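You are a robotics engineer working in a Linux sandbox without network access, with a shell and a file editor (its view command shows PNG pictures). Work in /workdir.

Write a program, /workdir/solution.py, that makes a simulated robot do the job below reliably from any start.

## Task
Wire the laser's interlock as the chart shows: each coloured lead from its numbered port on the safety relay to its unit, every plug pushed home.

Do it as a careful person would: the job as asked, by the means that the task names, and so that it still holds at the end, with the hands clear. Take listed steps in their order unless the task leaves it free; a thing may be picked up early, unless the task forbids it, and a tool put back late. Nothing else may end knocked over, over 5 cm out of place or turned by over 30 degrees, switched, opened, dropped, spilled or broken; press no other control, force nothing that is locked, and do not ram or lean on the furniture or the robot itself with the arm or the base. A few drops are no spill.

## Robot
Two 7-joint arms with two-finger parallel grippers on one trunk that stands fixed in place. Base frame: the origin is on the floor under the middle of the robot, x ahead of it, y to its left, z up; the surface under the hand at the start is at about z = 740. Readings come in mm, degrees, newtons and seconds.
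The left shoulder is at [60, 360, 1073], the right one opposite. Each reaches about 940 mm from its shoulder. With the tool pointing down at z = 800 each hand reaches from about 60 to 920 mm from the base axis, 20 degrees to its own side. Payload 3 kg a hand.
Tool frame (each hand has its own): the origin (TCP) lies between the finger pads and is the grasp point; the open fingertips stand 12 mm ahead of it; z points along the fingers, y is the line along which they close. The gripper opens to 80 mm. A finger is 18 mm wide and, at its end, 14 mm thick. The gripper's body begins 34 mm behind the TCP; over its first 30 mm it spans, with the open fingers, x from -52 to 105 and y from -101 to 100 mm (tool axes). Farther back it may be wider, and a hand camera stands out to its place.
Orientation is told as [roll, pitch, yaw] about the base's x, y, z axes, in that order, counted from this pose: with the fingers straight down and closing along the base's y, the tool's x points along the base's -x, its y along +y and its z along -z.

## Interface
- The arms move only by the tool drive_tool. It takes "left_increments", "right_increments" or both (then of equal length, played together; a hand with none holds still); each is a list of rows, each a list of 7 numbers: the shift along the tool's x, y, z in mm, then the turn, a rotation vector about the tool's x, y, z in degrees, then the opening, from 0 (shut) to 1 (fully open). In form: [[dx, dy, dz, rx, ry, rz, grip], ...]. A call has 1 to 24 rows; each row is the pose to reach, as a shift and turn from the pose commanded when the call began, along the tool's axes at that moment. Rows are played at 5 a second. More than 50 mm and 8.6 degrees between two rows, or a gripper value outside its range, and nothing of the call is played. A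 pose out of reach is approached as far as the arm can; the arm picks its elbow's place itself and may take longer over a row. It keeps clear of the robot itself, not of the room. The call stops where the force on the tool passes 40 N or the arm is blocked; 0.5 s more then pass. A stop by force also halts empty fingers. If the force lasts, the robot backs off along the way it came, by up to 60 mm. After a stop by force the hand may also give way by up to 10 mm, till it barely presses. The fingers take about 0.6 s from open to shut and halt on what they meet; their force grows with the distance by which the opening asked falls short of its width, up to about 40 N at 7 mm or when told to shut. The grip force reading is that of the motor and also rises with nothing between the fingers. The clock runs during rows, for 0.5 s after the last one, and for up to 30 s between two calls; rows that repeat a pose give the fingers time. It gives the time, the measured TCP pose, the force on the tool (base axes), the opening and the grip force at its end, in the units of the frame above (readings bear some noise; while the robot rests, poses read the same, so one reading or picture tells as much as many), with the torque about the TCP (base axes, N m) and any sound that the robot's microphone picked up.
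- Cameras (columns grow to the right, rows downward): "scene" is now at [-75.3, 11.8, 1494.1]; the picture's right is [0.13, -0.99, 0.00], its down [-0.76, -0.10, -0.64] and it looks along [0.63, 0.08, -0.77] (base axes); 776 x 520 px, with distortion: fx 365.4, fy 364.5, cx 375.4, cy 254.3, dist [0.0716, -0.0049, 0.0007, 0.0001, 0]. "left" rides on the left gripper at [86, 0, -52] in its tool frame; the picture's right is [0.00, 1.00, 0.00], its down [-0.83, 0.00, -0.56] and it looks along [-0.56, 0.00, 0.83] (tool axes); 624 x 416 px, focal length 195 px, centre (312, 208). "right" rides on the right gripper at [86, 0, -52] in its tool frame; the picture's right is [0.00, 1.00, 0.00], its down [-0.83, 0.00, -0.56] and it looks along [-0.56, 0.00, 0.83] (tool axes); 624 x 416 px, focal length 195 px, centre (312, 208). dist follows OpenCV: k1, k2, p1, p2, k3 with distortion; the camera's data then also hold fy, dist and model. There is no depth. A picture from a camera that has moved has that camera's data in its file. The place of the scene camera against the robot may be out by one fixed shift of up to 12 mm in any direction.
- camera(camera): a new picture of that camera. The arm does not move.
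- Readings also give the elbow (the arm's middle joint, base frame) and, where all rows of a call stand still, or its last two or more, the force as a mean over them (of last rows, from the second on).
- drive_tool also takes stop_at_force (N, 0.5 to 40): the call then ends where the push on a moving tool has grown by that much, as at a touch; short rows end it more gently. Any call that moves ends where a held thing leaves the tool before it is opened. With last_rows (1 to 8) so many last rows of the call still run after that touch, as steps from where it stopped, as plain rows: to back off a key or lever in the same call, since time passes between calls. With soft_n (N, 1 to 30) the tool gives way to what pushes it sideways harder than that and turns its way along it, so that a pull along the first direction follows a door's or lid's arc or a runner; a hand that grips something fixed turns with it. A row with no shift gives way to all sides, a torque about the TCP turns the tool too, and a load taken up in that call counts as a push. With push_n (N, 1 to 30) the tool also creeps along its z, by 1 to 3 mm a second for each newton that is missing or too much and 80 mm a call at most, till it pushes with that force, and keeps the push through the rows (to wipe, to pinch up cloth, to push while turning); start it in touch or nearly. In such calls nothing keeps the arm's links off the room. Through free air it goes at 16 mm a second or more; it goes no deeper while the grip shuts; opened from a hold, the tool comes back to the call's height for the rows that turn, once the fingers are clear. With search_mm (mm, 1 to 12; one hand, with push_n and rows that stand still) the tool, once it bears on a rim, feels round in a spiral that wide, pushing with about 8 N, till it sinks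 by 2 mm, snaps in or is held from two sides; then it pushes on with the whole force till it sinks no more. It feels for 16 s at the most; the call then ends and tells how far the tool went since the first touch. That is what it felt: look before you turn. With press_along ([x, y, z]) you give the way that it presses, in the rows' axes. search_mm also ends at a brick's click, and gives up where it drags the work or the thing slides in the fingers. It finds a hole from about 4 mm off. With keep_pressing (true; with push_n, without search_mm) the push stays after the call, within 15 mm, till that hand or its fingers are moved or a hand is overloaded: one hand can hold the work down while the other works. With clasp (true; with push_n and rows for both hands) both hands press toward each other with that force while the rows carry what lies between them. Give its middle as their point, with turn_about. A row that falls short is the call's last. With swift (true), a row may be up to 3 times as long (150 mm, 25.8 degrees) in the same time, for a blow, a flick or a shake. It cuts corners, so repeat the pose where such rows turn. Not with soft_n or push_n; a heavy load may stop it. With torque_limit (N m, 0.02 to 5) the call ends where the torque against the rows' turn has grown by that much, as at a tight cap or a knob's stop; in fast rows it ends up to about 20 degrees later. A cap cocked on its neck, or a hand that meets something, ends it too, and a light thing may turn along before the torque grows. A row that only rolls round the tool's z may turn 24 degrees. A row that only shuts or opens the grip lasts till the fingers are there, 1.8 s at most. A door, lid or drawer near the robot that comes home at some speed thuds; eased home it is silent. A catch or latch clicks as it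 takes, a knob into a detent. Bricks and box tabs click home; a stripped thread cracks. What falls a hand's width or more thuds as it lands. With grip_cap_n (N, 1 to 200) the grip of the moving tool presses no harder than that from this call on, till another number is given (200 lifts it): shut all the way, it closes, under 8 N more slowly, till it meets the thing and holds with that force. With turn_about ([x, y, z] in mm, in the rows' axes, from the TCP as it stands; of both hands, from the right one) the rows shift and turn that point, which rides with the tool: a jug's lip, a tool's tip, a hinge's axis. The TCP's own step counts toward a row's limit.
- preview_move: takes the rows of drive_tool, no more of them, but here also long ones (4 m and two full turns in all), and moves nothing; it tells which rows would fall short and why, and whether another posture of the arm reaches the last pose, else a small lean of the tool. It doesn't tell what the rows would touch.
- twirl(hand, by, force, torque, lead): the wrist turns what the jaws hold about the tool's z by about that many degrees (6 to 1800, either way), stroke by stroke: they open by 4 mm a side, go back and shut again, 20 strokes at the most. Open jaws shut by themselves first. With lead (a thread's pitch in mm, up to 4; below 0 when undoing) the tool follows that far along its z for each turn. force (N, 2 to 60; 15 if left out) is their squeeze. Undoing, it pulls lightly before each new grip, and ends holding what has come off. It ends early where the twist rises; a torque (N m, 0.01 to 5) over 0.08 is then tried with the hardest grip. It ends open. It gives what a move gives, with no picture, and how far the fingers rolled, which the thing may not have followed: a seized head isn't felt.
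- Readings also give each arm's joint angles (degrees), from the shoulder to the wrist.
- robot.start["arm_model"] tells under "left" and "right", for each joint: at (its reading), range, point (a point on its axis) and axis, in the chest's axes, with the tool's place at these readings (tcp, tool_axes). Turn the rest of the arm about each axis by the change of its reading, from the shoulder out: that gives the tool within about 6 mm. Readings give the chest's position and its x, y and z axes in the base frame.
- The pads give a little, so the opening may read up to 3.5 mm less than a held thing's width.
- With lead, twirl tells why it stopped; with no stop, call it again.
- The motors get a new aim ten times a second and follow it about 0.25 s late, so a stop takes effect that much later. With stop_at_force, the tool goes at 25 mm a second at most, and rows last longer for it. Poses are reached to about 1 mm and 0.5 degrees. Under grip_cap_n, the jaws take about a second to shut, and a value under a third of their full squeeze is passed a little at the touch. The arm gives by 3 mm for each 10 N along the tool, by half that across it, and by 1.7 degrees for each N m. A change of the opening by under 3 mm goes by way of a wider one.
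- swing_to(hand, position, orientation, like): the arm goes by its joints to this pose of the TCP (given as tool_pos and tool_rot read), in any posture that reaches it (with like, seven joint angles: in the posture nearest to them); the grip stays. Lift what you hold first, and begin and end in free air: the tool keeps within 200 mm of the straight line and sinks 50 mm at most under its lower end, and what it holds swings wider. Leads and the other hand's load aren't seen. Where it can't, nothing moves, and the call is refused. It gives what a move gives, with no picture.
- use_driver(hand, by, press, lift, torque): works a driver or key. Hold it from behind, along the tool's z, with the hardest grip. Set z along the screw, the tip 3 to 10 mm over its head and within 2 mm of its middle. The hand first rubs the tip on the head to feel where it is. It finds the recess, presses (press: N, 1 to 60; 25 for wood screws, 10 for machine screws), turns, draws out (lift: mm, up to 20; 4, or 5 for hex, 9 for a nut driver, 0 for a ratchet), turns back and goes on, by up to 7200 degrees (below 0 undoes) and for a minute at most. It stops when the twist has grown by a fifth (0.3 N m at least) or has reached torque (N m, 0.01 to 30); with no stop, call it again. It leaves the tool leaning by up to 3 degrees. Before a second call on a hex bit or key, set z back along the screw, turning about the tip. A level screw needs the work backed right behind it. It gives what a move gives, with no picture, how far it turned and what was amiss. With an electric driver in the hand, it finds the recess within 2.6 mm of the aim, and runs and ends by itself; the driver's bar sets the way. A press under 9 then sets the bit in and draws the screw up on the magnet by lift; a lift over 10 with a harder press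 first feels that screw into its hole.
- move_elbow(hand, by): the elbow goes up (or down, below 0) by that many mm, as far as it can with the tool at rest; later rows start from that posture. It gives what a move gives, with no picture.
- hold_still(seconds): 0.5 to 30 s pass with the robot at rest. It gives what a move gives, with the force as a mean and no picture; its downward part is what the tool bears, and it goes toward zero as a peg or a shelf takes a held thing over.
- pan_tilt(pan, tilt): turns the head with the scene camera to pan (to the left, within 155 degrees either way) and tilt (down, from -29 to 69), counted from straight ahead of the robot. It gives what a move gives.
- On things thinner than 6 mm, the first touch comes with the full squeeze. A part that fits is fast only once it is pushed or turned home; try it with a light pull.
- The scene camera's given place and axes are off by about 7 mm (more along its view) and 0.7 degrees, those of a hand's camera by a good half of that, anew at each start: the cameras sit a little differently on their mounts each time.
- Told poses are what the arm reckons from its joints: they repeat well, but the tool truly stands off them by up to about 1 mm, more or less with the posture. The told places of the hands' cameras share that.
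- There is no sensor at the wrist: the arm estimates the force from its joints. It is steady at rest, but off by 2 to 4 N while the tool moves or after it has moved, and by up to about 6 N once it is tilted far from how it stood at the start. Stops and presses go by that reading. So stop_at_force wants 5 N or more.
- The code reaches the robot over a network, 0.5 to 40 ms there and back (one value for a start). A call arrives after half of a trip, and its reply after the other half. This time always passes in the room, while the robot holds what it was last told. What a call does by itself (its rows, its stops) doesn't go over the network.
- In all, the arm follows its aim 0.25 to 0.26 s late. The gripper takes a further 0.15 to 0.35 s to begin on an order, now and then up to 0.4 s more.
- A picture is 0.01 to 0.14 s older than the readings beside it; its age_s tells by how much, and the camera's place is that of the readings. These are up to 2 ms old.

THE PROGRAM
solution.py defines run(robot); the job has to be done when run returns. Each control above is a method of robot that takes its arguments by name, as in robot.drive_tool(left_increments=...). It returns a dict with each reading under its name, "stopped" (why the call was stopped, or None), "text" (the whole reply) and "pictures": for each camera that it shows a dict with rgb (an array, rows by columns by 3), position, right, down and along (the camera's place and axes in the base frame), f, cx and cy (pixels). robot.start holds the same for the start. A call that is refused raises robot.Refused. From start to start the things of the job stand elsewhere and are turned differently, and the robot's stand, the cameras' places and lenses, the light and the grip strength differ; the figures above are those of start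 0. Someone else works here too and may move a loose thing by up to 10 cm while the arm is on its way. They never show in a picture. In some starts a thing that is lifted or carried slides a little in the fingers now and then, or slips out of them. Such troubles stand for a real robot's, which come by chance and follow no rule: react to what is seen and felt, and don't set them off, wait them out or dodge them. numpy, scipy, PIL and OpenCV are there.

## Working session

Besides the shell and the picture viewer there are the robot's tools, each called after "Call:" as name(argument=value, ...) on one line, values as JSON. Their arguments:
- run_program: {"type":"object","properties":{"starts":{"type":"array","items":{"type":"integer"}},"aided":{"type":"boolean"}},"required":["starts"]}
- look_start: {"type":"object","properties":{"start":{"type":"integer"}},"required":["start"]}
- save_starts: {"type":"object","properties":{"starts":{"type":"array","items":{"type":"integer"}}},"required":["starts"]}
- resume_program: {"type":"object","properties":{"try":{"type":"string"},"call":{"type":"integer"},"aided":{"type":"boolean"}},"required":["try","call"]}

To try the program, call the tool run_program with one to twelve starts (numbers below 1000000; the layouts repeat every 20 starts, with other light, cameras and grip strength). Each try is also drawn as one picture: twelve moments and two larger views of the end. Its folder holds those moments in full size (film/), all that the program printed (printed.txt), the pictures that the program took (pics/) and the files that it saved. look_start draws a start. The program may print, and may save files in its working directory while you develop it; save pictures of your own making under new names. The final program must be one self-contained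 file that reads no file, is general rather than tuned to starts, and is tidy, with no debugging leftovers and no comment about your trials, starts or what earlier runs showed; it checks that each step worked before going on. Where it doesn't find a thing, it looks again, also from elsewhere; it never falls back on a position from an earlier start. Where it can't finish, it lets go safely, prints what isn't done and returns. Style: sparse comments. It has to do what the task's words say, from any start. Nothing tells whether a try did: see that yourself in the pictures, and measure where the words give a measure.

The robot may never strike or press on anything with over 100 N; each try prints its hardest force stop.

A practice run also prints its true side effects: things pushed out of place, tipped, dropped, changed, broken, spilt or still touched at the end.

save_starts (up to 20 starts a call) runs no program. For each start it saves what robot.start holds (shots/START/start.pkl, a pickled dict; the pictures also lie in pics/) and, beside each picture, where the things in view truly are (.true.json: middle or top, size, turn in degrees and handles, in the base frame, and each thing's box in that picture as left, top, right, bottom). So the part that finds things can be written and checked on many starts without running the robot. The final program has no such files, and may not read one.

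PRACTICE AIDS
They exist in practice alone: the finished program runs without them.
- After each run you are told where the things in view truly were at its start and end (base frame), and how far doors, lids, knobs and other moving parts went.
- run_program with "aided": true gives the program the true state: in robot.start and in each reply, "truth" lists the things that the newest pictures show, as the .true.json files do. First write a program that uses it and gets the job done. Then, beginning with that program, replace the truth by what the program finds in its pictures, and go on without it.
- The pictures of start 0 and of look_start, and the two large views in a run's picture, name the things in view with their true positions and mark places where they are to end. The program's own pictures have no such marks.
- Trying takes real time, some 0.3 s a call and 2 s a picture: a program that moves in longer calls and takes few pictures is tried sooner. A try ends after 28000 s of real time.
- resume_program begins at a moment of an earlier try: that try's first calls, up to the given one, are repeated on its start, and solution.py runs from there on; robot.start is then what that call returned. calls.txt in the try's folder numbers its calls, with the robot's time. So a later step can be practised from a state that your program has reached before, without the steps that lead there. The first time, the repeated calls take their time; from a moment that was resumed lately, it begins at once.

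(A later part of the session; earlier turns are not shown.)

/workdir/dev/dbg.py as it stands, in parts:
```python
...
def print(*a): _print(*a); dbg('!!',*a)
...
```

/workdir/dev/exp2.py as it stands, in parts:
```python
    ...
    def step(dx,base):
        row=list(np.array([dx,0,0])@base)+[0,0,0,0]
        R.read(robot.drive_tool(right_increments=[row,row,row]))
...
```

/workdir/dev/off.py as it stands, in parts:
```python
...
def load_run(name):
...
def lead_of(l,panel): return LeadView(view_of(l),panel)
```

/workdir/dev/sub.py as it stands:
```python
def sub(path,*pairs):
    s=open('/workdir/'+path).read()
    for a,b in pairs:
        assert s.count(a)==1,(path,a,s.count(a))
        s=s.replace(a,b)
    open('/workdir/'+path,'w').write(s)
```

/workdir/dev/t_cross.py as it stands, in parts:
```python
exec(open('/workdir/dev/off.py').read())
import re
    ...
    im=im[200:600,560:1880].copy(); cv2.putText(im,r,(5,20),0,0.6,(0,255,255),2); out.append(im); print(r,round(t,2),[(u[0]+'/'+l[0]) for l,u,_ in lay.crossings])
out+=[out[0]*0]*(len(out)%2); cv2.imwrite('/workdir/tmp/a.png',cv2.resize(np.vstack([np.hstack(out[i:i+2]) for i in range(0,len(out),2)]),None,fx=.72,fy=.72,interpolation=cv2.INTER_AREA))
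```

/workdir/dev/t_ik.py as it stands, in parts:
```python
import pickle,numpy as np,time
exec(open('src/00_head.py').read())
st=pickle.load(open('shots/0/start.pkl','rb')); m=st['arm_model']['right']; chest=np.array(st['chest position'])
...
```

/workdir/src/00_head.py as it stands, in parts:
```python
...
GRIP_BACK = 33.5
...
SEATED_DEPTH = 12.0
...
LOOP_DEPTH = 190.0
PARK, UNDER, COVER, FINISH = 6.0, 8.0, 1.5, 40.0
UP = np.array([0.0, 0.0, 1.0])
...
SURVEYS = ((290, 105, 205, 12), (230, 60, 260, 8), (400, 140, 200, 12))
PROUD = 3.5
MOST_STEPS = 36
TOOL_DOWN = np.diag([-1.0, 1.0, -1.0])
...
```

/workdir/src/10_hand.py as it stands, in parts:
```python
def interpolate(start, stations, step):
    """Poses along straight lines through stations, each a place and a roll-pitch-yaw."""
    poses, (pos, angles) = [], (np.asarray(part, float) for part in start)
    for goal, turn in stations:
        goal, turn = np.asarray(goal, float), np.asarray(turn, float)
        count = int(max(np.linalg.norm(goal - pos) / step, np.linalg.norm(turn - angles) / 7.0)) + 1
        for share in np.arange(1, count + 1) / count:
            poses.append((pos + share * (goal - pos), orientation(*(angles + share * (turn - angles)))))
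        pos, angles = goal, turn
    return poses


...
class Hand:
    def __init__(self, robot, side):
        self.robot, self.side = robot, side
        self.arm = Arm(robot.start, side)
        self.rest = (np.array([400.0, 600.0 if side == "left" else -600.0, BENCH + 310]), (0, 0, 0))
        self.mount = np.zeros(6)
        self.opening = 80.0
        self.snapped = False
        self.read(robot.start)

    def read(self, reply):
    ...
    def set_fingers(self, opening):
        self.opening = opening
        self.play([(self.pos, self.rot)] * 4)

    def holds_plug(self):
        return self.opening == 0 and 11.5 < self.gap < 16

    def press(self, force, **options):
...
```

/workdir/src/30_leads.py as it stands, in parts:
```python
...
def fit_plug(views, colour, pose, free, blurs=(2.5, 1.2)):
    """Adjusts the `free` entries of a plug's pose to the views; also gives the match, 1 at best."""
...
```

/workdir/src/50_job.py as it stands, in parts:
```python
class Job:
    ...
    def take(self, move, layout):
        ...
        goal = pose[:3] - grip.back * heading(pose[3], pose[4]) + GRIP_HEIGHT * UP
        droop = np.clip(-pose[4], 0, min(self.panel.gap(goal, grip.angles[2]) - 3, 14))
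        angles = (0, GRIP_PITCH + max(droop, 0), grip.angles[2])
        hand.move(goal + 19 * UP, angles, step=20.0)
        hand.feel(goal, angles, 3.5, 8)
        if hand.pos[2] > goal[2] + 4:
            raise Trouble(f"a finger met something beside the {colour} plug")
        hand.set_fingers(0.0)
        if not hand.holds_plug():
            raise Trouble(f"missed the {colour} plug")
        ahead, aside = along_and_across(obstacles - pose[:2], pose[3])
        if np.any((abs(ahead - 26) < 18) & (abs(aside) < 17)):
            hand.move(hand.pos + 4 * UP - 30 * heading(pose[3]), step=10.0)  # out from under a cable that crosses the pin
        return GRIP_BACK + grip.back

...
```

```bash
cd /workdir; cat > dev/pics.py <<'E'
exec(open('/workdir/dev/off.py').read())
log,P=load_run(sys.argv[1]); out=[]
for n in sys.argv[2:]:
    l=min(log,key=lambda l:abs(l['n']-int(n))); im=np.clip(cv2.imread(l['file'])*1.3,0,255).astype(np.uint8); cv2.putText(im,f"{l['n']} {l['tag']} {l['side']}",(5,18),0,0.55,(0,255,255),2); out.append(im)
out+=[out[0]*0]*(len(out)%2 if len(out)>1 else 0); cv2.imwrite('/workdir/tmp/a.png',np.vstack([np.hstack(out[i:i+2]) for i in range(0,len(out),2)]))
E
python3 dev/pics.py 014_start36 238 265 273 488
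```

```text
(no output)
```

View /workdir/tmp/a.png

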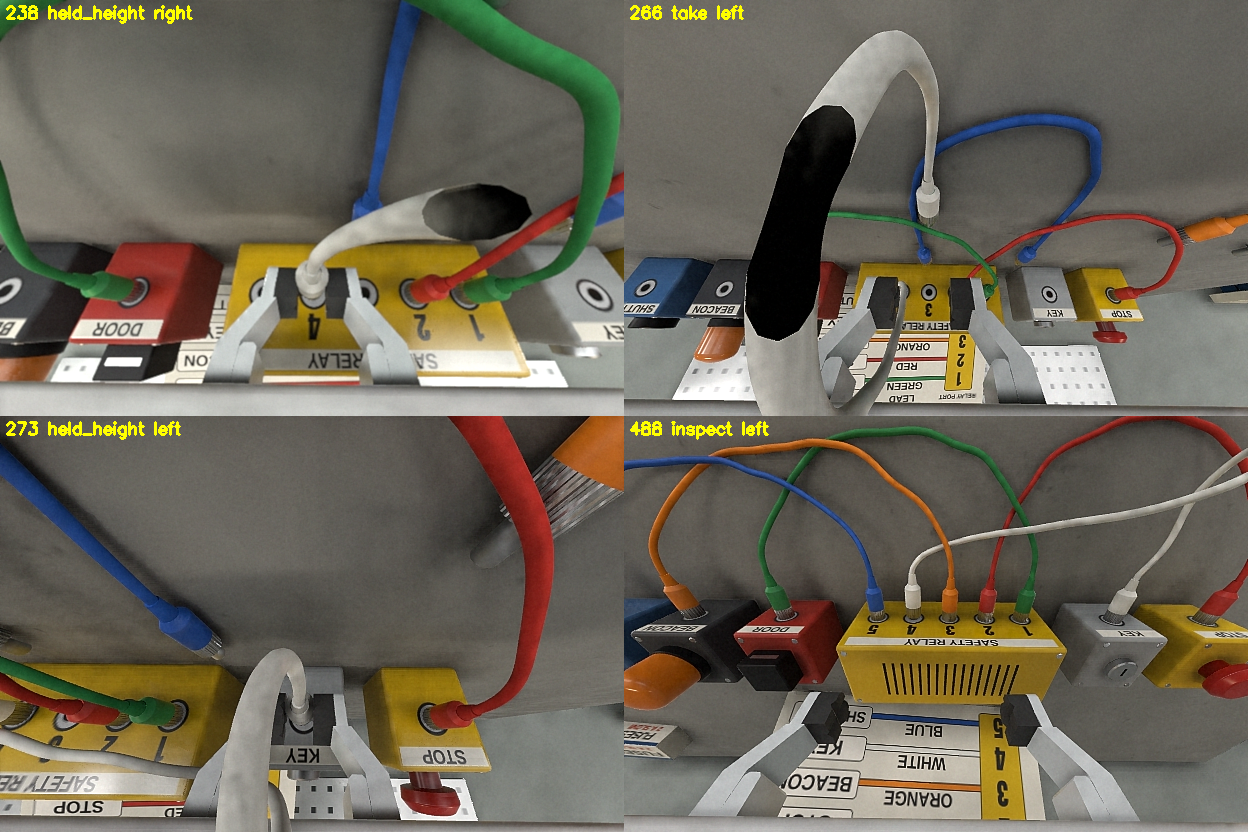

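```bash
cd /workdir; cat > dev/t_insp.py <<'E'
exec(open('/workdir/dev/off.py').read())
import collections
COL={1:'green','DOOR':'green',2:'red','STOP':'red',3:'orange','BEACON':'orange',4:'white','KEY':'white',5:'blue','SHUTTER':'blue'}
R=collections.defaultdict(list)
for r in sys.argv[1:]:
    log,P=load_run(r); I=[l for l in log if l['tag']=='inspect'][-3:]
    for l in I:
        lead=lead_of(l,P)
        for e,s in P.sockets.items():
            if abs(s[1]-l['pos'][1])<100:
                home=s+[SEATED_DEPTH-GRIP_BACK,0,0]; pose,m=fit_plug([lead],COL[e],[*home-[2,0,0],0,0],[0,1,3],(3.0,1.2))
                R[COL[e]].append((home[0]-pose[0],pose[1]-home[1],pose[3],m))
                if home[0]-pose[0]>1.5 or abs(pose[3])>4 or m<.8: print(r,e,np.round(R[COL[e]][-1],2).tolist())
for c,v in R.items(): print(c,len(v),'mean',np.mean(v,0),'sd',np.std(v,0))
E
python3 dev/t_insp.py $(cd runs; ls -d 014_* 013_start{6,7,12,17,18})
```

```text
013_start17 3 [1.6, -0.56, -1.32, 0.96]
013_start18 3 [1.57, -0.54, -0.11, 0.96]
013_start18 DOOR [1.64, 0.0, -1.35, 0.97]
013_start18 BEACON [2.07, 0.24, -0.3, 0.97]
013_start6 2 [2.05, 0.1, -0.21, 0.96]
013_start6 3 [1.69, 0.13, 0.36, 0.95]
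014_start22 3 [1.62, -0.03, -0.27, 0.96]
014_start26 3 [1.52, -0.41, 1.12, 0.95]
014_start36 4 [2.89, -0.01, -1.36, 0.97]
red 26 mean [ 0.6 -0.3 -0.4  1. ] sd [0.6 0.3 0.7 0. ]
white 26 mean [-0.5 -0.1 -0.2  1. ] sd [0.9 0.3 0.6 0. ]
green 39 mean [ 0.4 -0.2 -0.   1. ] sd [0.5 0.4 0.6 0. ]
orange 26 mean [ 1.1 -0.2 -0.3  1. ] sd [0.5 0.3 0.5 0. ]
blue 26 mean [ 0.2 -0.1 -0.1  1. ] sd [0.5 0.4 0.3 0. ]
```

```bash
cd /workdir; sed -n '/MOVE right white/,/SEE/p' runs/014_start21/dbg.txt | cut -c1-220 | head -20; echo; grep -B6 -A8 "no room" runs/014_start30/dbg.txt | cut -c1-220; echo; grep -h held runs/014_*/dbg.txt | sed 's/.*held//' | tr -d '[](),' | sed 's/array//; s/back//; s/truth//' | awk '{d=$1-$6; if (d>1.3||d<-1.3||$2<0.88||$6>-7.5||$6<-10.5) print}'; python3 dev/pics.py 014_start21 133 143
```

```text
121  194 MOVE right white [   6.1 -435.1    7.3] 19 -> port 4 hoist 3 grip 2.0 cpu 0.2
123  199 !! REFUSED swing_to it found no way there; nothing moved
130  205    close [   5.6 -434.8    7.3] [20.1  0. ] best 2.6 [  0.  -25.   20.1] 26.0 9.0 truth [(array([-1.7, -1.2, -0.3]), 21.0, 90)]
135  210    play r {'stop_at_force': 8} [  -3.  -437.2   16.2] F [-0.5  0.1  0.4] gap 25.9 []
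136  212    play r {} [  -2.9 -437.1   16.2] F [-0.7  0.1  0.7] gap 13.7 []
143  231    held [-5.35, 0.72] back 42.5 truth (array([ 7.6, -0.5, -8.6]), 0.0, 90)
143  231 !! the white plug sits badly in the fingers
145  235    play r {'stop_at_force': 8} [-104.7  -36.5   16.8] F [-1.5  1.3 -2.2] gap 13.7 []
157  256    swing left [530.5 108.4 980. ] max x 538 (ends 530 530) min z 979
160  259 INSPECT {'u4': None, 'p4': None}
166  267    OFF [ 2.1 -0.6 -3.4] [-0.6  0.4 -0.3] F [ 0.  -3.   0.5] [ 39.2   1.9 -20.1 130.2   2.3  53.4  18. ]
169  269 SEE {'orange': [(-145, 344, 22), (-100, 232, 21)], 'green': [(-117, -161, -28), (-167, -260, -32)], 'blue': [(-92, 16, 0), (-124, -99, 4)], 'white': [(-83, -34, 34), (-159, 48, 29)]} {'orange': {'red'}, 'green':

317  514    play l {'push_n': 22} [-21.2   0.8  48.3] F [-22.2   6.9   1.7] gap 13.6 ['heard: snap']
318  516    play l {'push_n': 5} [-21.3   0.9  48.2] F [-2.   1.6 -3.1] gap 13.6 []
319  518    play l {} [-21.3   0.9  48.2] F [ 0.4  0.4 -1.3] gap 23.6 []
329  532 SEE {'orange': [(-161, -117, -39)], 'white': [(-59, -328, -1), (-64, -447, -1)]} {'white': {'blue'}} parks 0
329  532 MOVE left orange [-161.  -117.8    7.3] -40 -> unit of port 3  grip 7.4 cpu 0.1
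337  544    close [-161.  -118.2    7.3] [-39.8   0. ] best 19.7 [  0.  -25.  -39.8] 21.0 9.0 truth [(array([ 0.3,  1.7, -0.3]), -40.0, 90)]
337  544 !! no room for the fingers at the orange plug
344  555    OFF [-0.3 -2.4 -1.1] [-0.3  0.2 -0.3] F [ 2.2 -1.6 -0.7] [-82.9  36.  100.5 136.9 -38.5  62.8  43.6]
347  558 SEE {'orange': [(-160, -117, -39)], 'white': [(-59, -328, -2), (-64, -447, -2)]} {'white': {'blue'}} parks 0
347  558 MOVE left orange [-160.8 -117.9    7.3] -40 -> unit of port 3  grip 7.3 cpu 0.1
355  569    close [-161.2 -118.2    7.3] [-39.9   0. ] best 19.7 [  0.  -25.  -39.9] 21.0 9.0 truth [(array([ 0.5,  1.7, -0.3]), -40.0, 90)]
360  575    play l {'stop_at_force': 8} [-168.3 -112.6   16.4] F [ 1.2  0.1 -0.2] gap 20.8 []
361  577    play l {} [-168.3 -112.6   16.4] F [0.1 1.7 0.1] gap 13.6 []
365  583    held [-9.99, 0.99] back 42.5 truth (array([ 7.9,  0. , -9.2]), 0.0, 90)
367  588    play l {'stop_at_force': 8} [ -33.  -263.8   49.5] F [ 0.4 -2.5 -2.2] gap 13.6 ["stopped in row 14 (left hand): the force on the tool changed by as much as was asked; the commanded pose now lies on the row's 

 -5.35 0.72  42.5   7.6 -0.5 -8.6 0.0 90
 -11.61 0.85  35.0   1.9 -0.2 -9.3 0.0 91
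 from two sides; the commanded pose is now the measured one'
 -9.34 0.99  35.0  10.2 -0.1 -7.9 -179.0 91
 from two sides; the commanded pose is now the measured one'
 -11.54 0.95  35.0   1.  -0.4 -9.4 0.0 90
 from two sides; the commanded pose is now the measured one'
 -6.85 0.84  38.5   3.8  0.4 -7.9 0.0 91
 from two sides; the commanded pose is now the measured one'
 from two sides; the commanded pose is now the measured one'
 -10.2 0.97  35.0   0.7 -0.5 -8.5 0.0 90
 -9.02 0.96  35.0   2.1  0.2 -7.7 0.0 91
 from two sides; the commanded pose is now the measured one'
 -12.71 0.83  35.0   1.2  0.2 -7.9 0.0 93
 from two sides; the commanded pose is now the measured one'
 -14.59 0.92  35.0    0.4   0.  -12.1 2.0 90
 from two sides; the commanded pose is now the measured one'
 from two sides; the commanded pose is now the measured one'
 from two sides; the commanded pose is now the measured one'
 -11.04 0.96  35.0   2.1 -0.1 -9.1 0.0 90
 -8.4 0.82  35.0   2.7  0.6 -8.6 -12.0 89
 -13.07 0.8  42.5  22.2 -0.  -8.7 -178.0 89
 from two sides; the commanded pose is now the measured one'
 -3.6 0.79  35.0   3.2  0.6 -9.  1.0 90
 from two sides; the commanded pose is now the measured one'
 from two sides; the commanded pose is now the measured one'
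```

View /workdir/tmp/a.png

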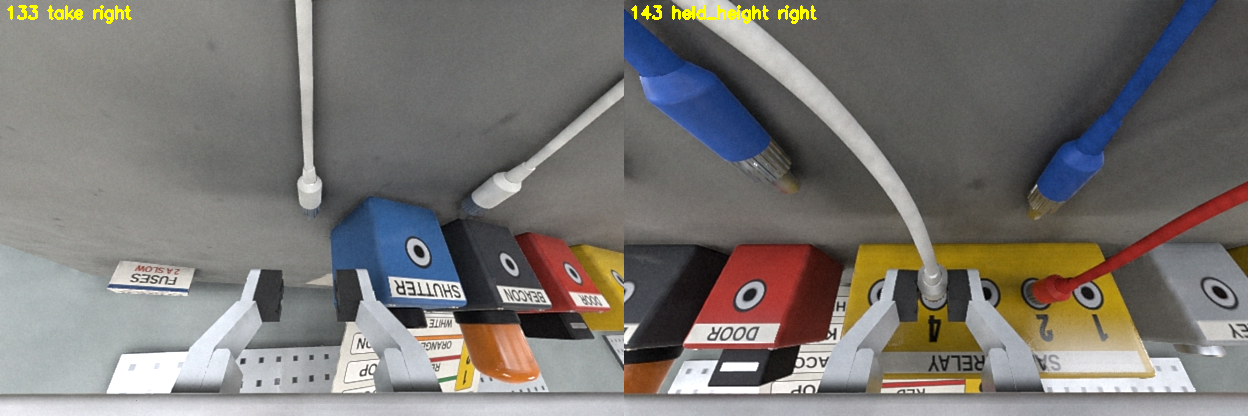

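```bash
cd /workdir; grep -h " held \[" runs/01[234]_*/dbg.txt | sed 's/.*held//' | tr -d '[](),' | sed 's/array//; s/back//; s/truth//' | awk 'NF>=8{print $1,$2,$6}' > tmp/h.txt; python3 - <<'E'
import numpy as np
a=np.loadtxt('/workdir/tmp/h.txt'); print(len(a),'truth',np.percentile(a[:,2],[0,2,10,50,90,98,100]))
for lo,hi in((0,.86),(.86,.93),(.93,.97),(.97,1.1)):
    b=a[(a[:,1]>=lo)&(a[:,1]<hi)]; d=b[:,0]-b[:,2]; print(lo,hi,len(b),'err',d.mean().round(2),d.std().round(2),np.percentile(d,[0,100]).round(1),'nominal err',(b[:,2]+9).std().round(2))
print(a[abs(a[:,2]+9)>1.8])
E
```

```text
219 truth [-12.8   -11.564  -9.92   -9.1    -8.08   -7.6    -6.5  ]
0 0.86 38 err 0.45 1.98 [-4.8  5.4] nominal err 1.26
0.86 0.93 16 err -0.42 0.85 [-2.5  1. ] nominal err 1.21
0.93 0.97 27 err -0.65 0.7 [-2.1  0.5] nominal err 0.8
0.97 1.1 138 err -0.49 0.63 [-1.8  1.5] nominal err 0.7
[[-11.96   0.95 -11.2 ]
 [-10.5    0.99 -11.6 ]
 [ -9.     0.   -10.8 ]
 [ -9.     0.   -11.  ]
 [ -9.     0.   -12.  ]
 [ -9.     0.   -12.8 ]
 [ -9.     0.    -7.  ]
 [ -9.     0.   -11.3 ]
 [ -9.     0.   -11.5 ]
 [ -9.     0.   -11.  ]
 [-12.6    0.98 -12.  ]
 [ -5.87   0.9   -6.5 ]
 [-14.59   0.92 -12.1 ]]
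```

```bash
cd /workdir; python3 - <<'E'
exec(open('dev/sub.py').read())
sub('src/00_head.py',
('''PROUD = 3.5
''','''PLUG_GAP, CABLE_GAP = 13.7, 4.2
DOUBTFUL, PROUD = 1.6, 2.8
HOIST_HEIGHT = 445.0
'''),
('''PARK, UNDER, COVER, FINISH = 6.0, 8.0, 1.5, 40.0''','''PARK, UNDER, COVER, FINISH, DETOUR = 6.0, 8.0, 1.5, 40.0, 15.0'''))
sub('src/10_hand.py',
('''    """Poses along straight lines through stations, each a place and a roll-pitch-yaw."""
    poses, (pos, angles) = [], (np.asarray(part, float) for part in start)
    for goal, turn in stations:
        goal, turn = np.asarray(goal, float), np.asarray(turn, float)
        count = int(max(np.linalg.norm(goal - pos) / step, np.linalg.norm(turn - angles) / 7.0)) + 1
''','''    """Poses along straight lines through stations: each a place, a roll-pitch-yaw and perhaps its own step."""
    poses, (pos, angles) = [], (np.asarray(part, float) for part in start)
    for station in stations:
        goal, turn, stride = np.asarray(station[0], float), np.asarray(station[1], float), (*station, step)[2]
        count = int(max(np.linalg.norm(goal - pos) / stride, np.linalg.norm(turn - angles) / 7.0)) + 1
'''),
('''    def holds_plug(self):
        return self.opening == 0 and 11.5 < self.gap < 16
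''','''    def grasp(self, gap):
        """Shuts the fingers on something that should keep them so far apart; tells whether it does."""
        self.wanted_gap = gap
        self.set_fingers(0.0)
        return self.holds()

    def holds(self):
        return self.opening == 0 and abs(self.gap - self.wanted_gap) < 2.3
'''),
('''        self.opening = 80.0
        self.snapped''','''        self.opening, self.wanted_gap = 80.0, PLUG_GAP
        self.snapped'''))
s=open('src/50_job.py').read().replace('holds_plug()','holds()'); open('src/50_job.py','w').write(s)
E
grep -n "holds\|set_fingers(0" src/50_job.py
```

```text
135:        hand.set_fingers(0.0)
136:        if not hand.holds():
150:            if not hand.holds():
177:            if not hand.holds():
197:        hand.set_fingers(0.0)
198:        if not hand.holds():
213:        """Lays down what the hand still holds, and takes it up out of the way."""
215:            if hand.holds():
279:        hand.set_fingers(0.0)
280:        if not hand.holds():
```

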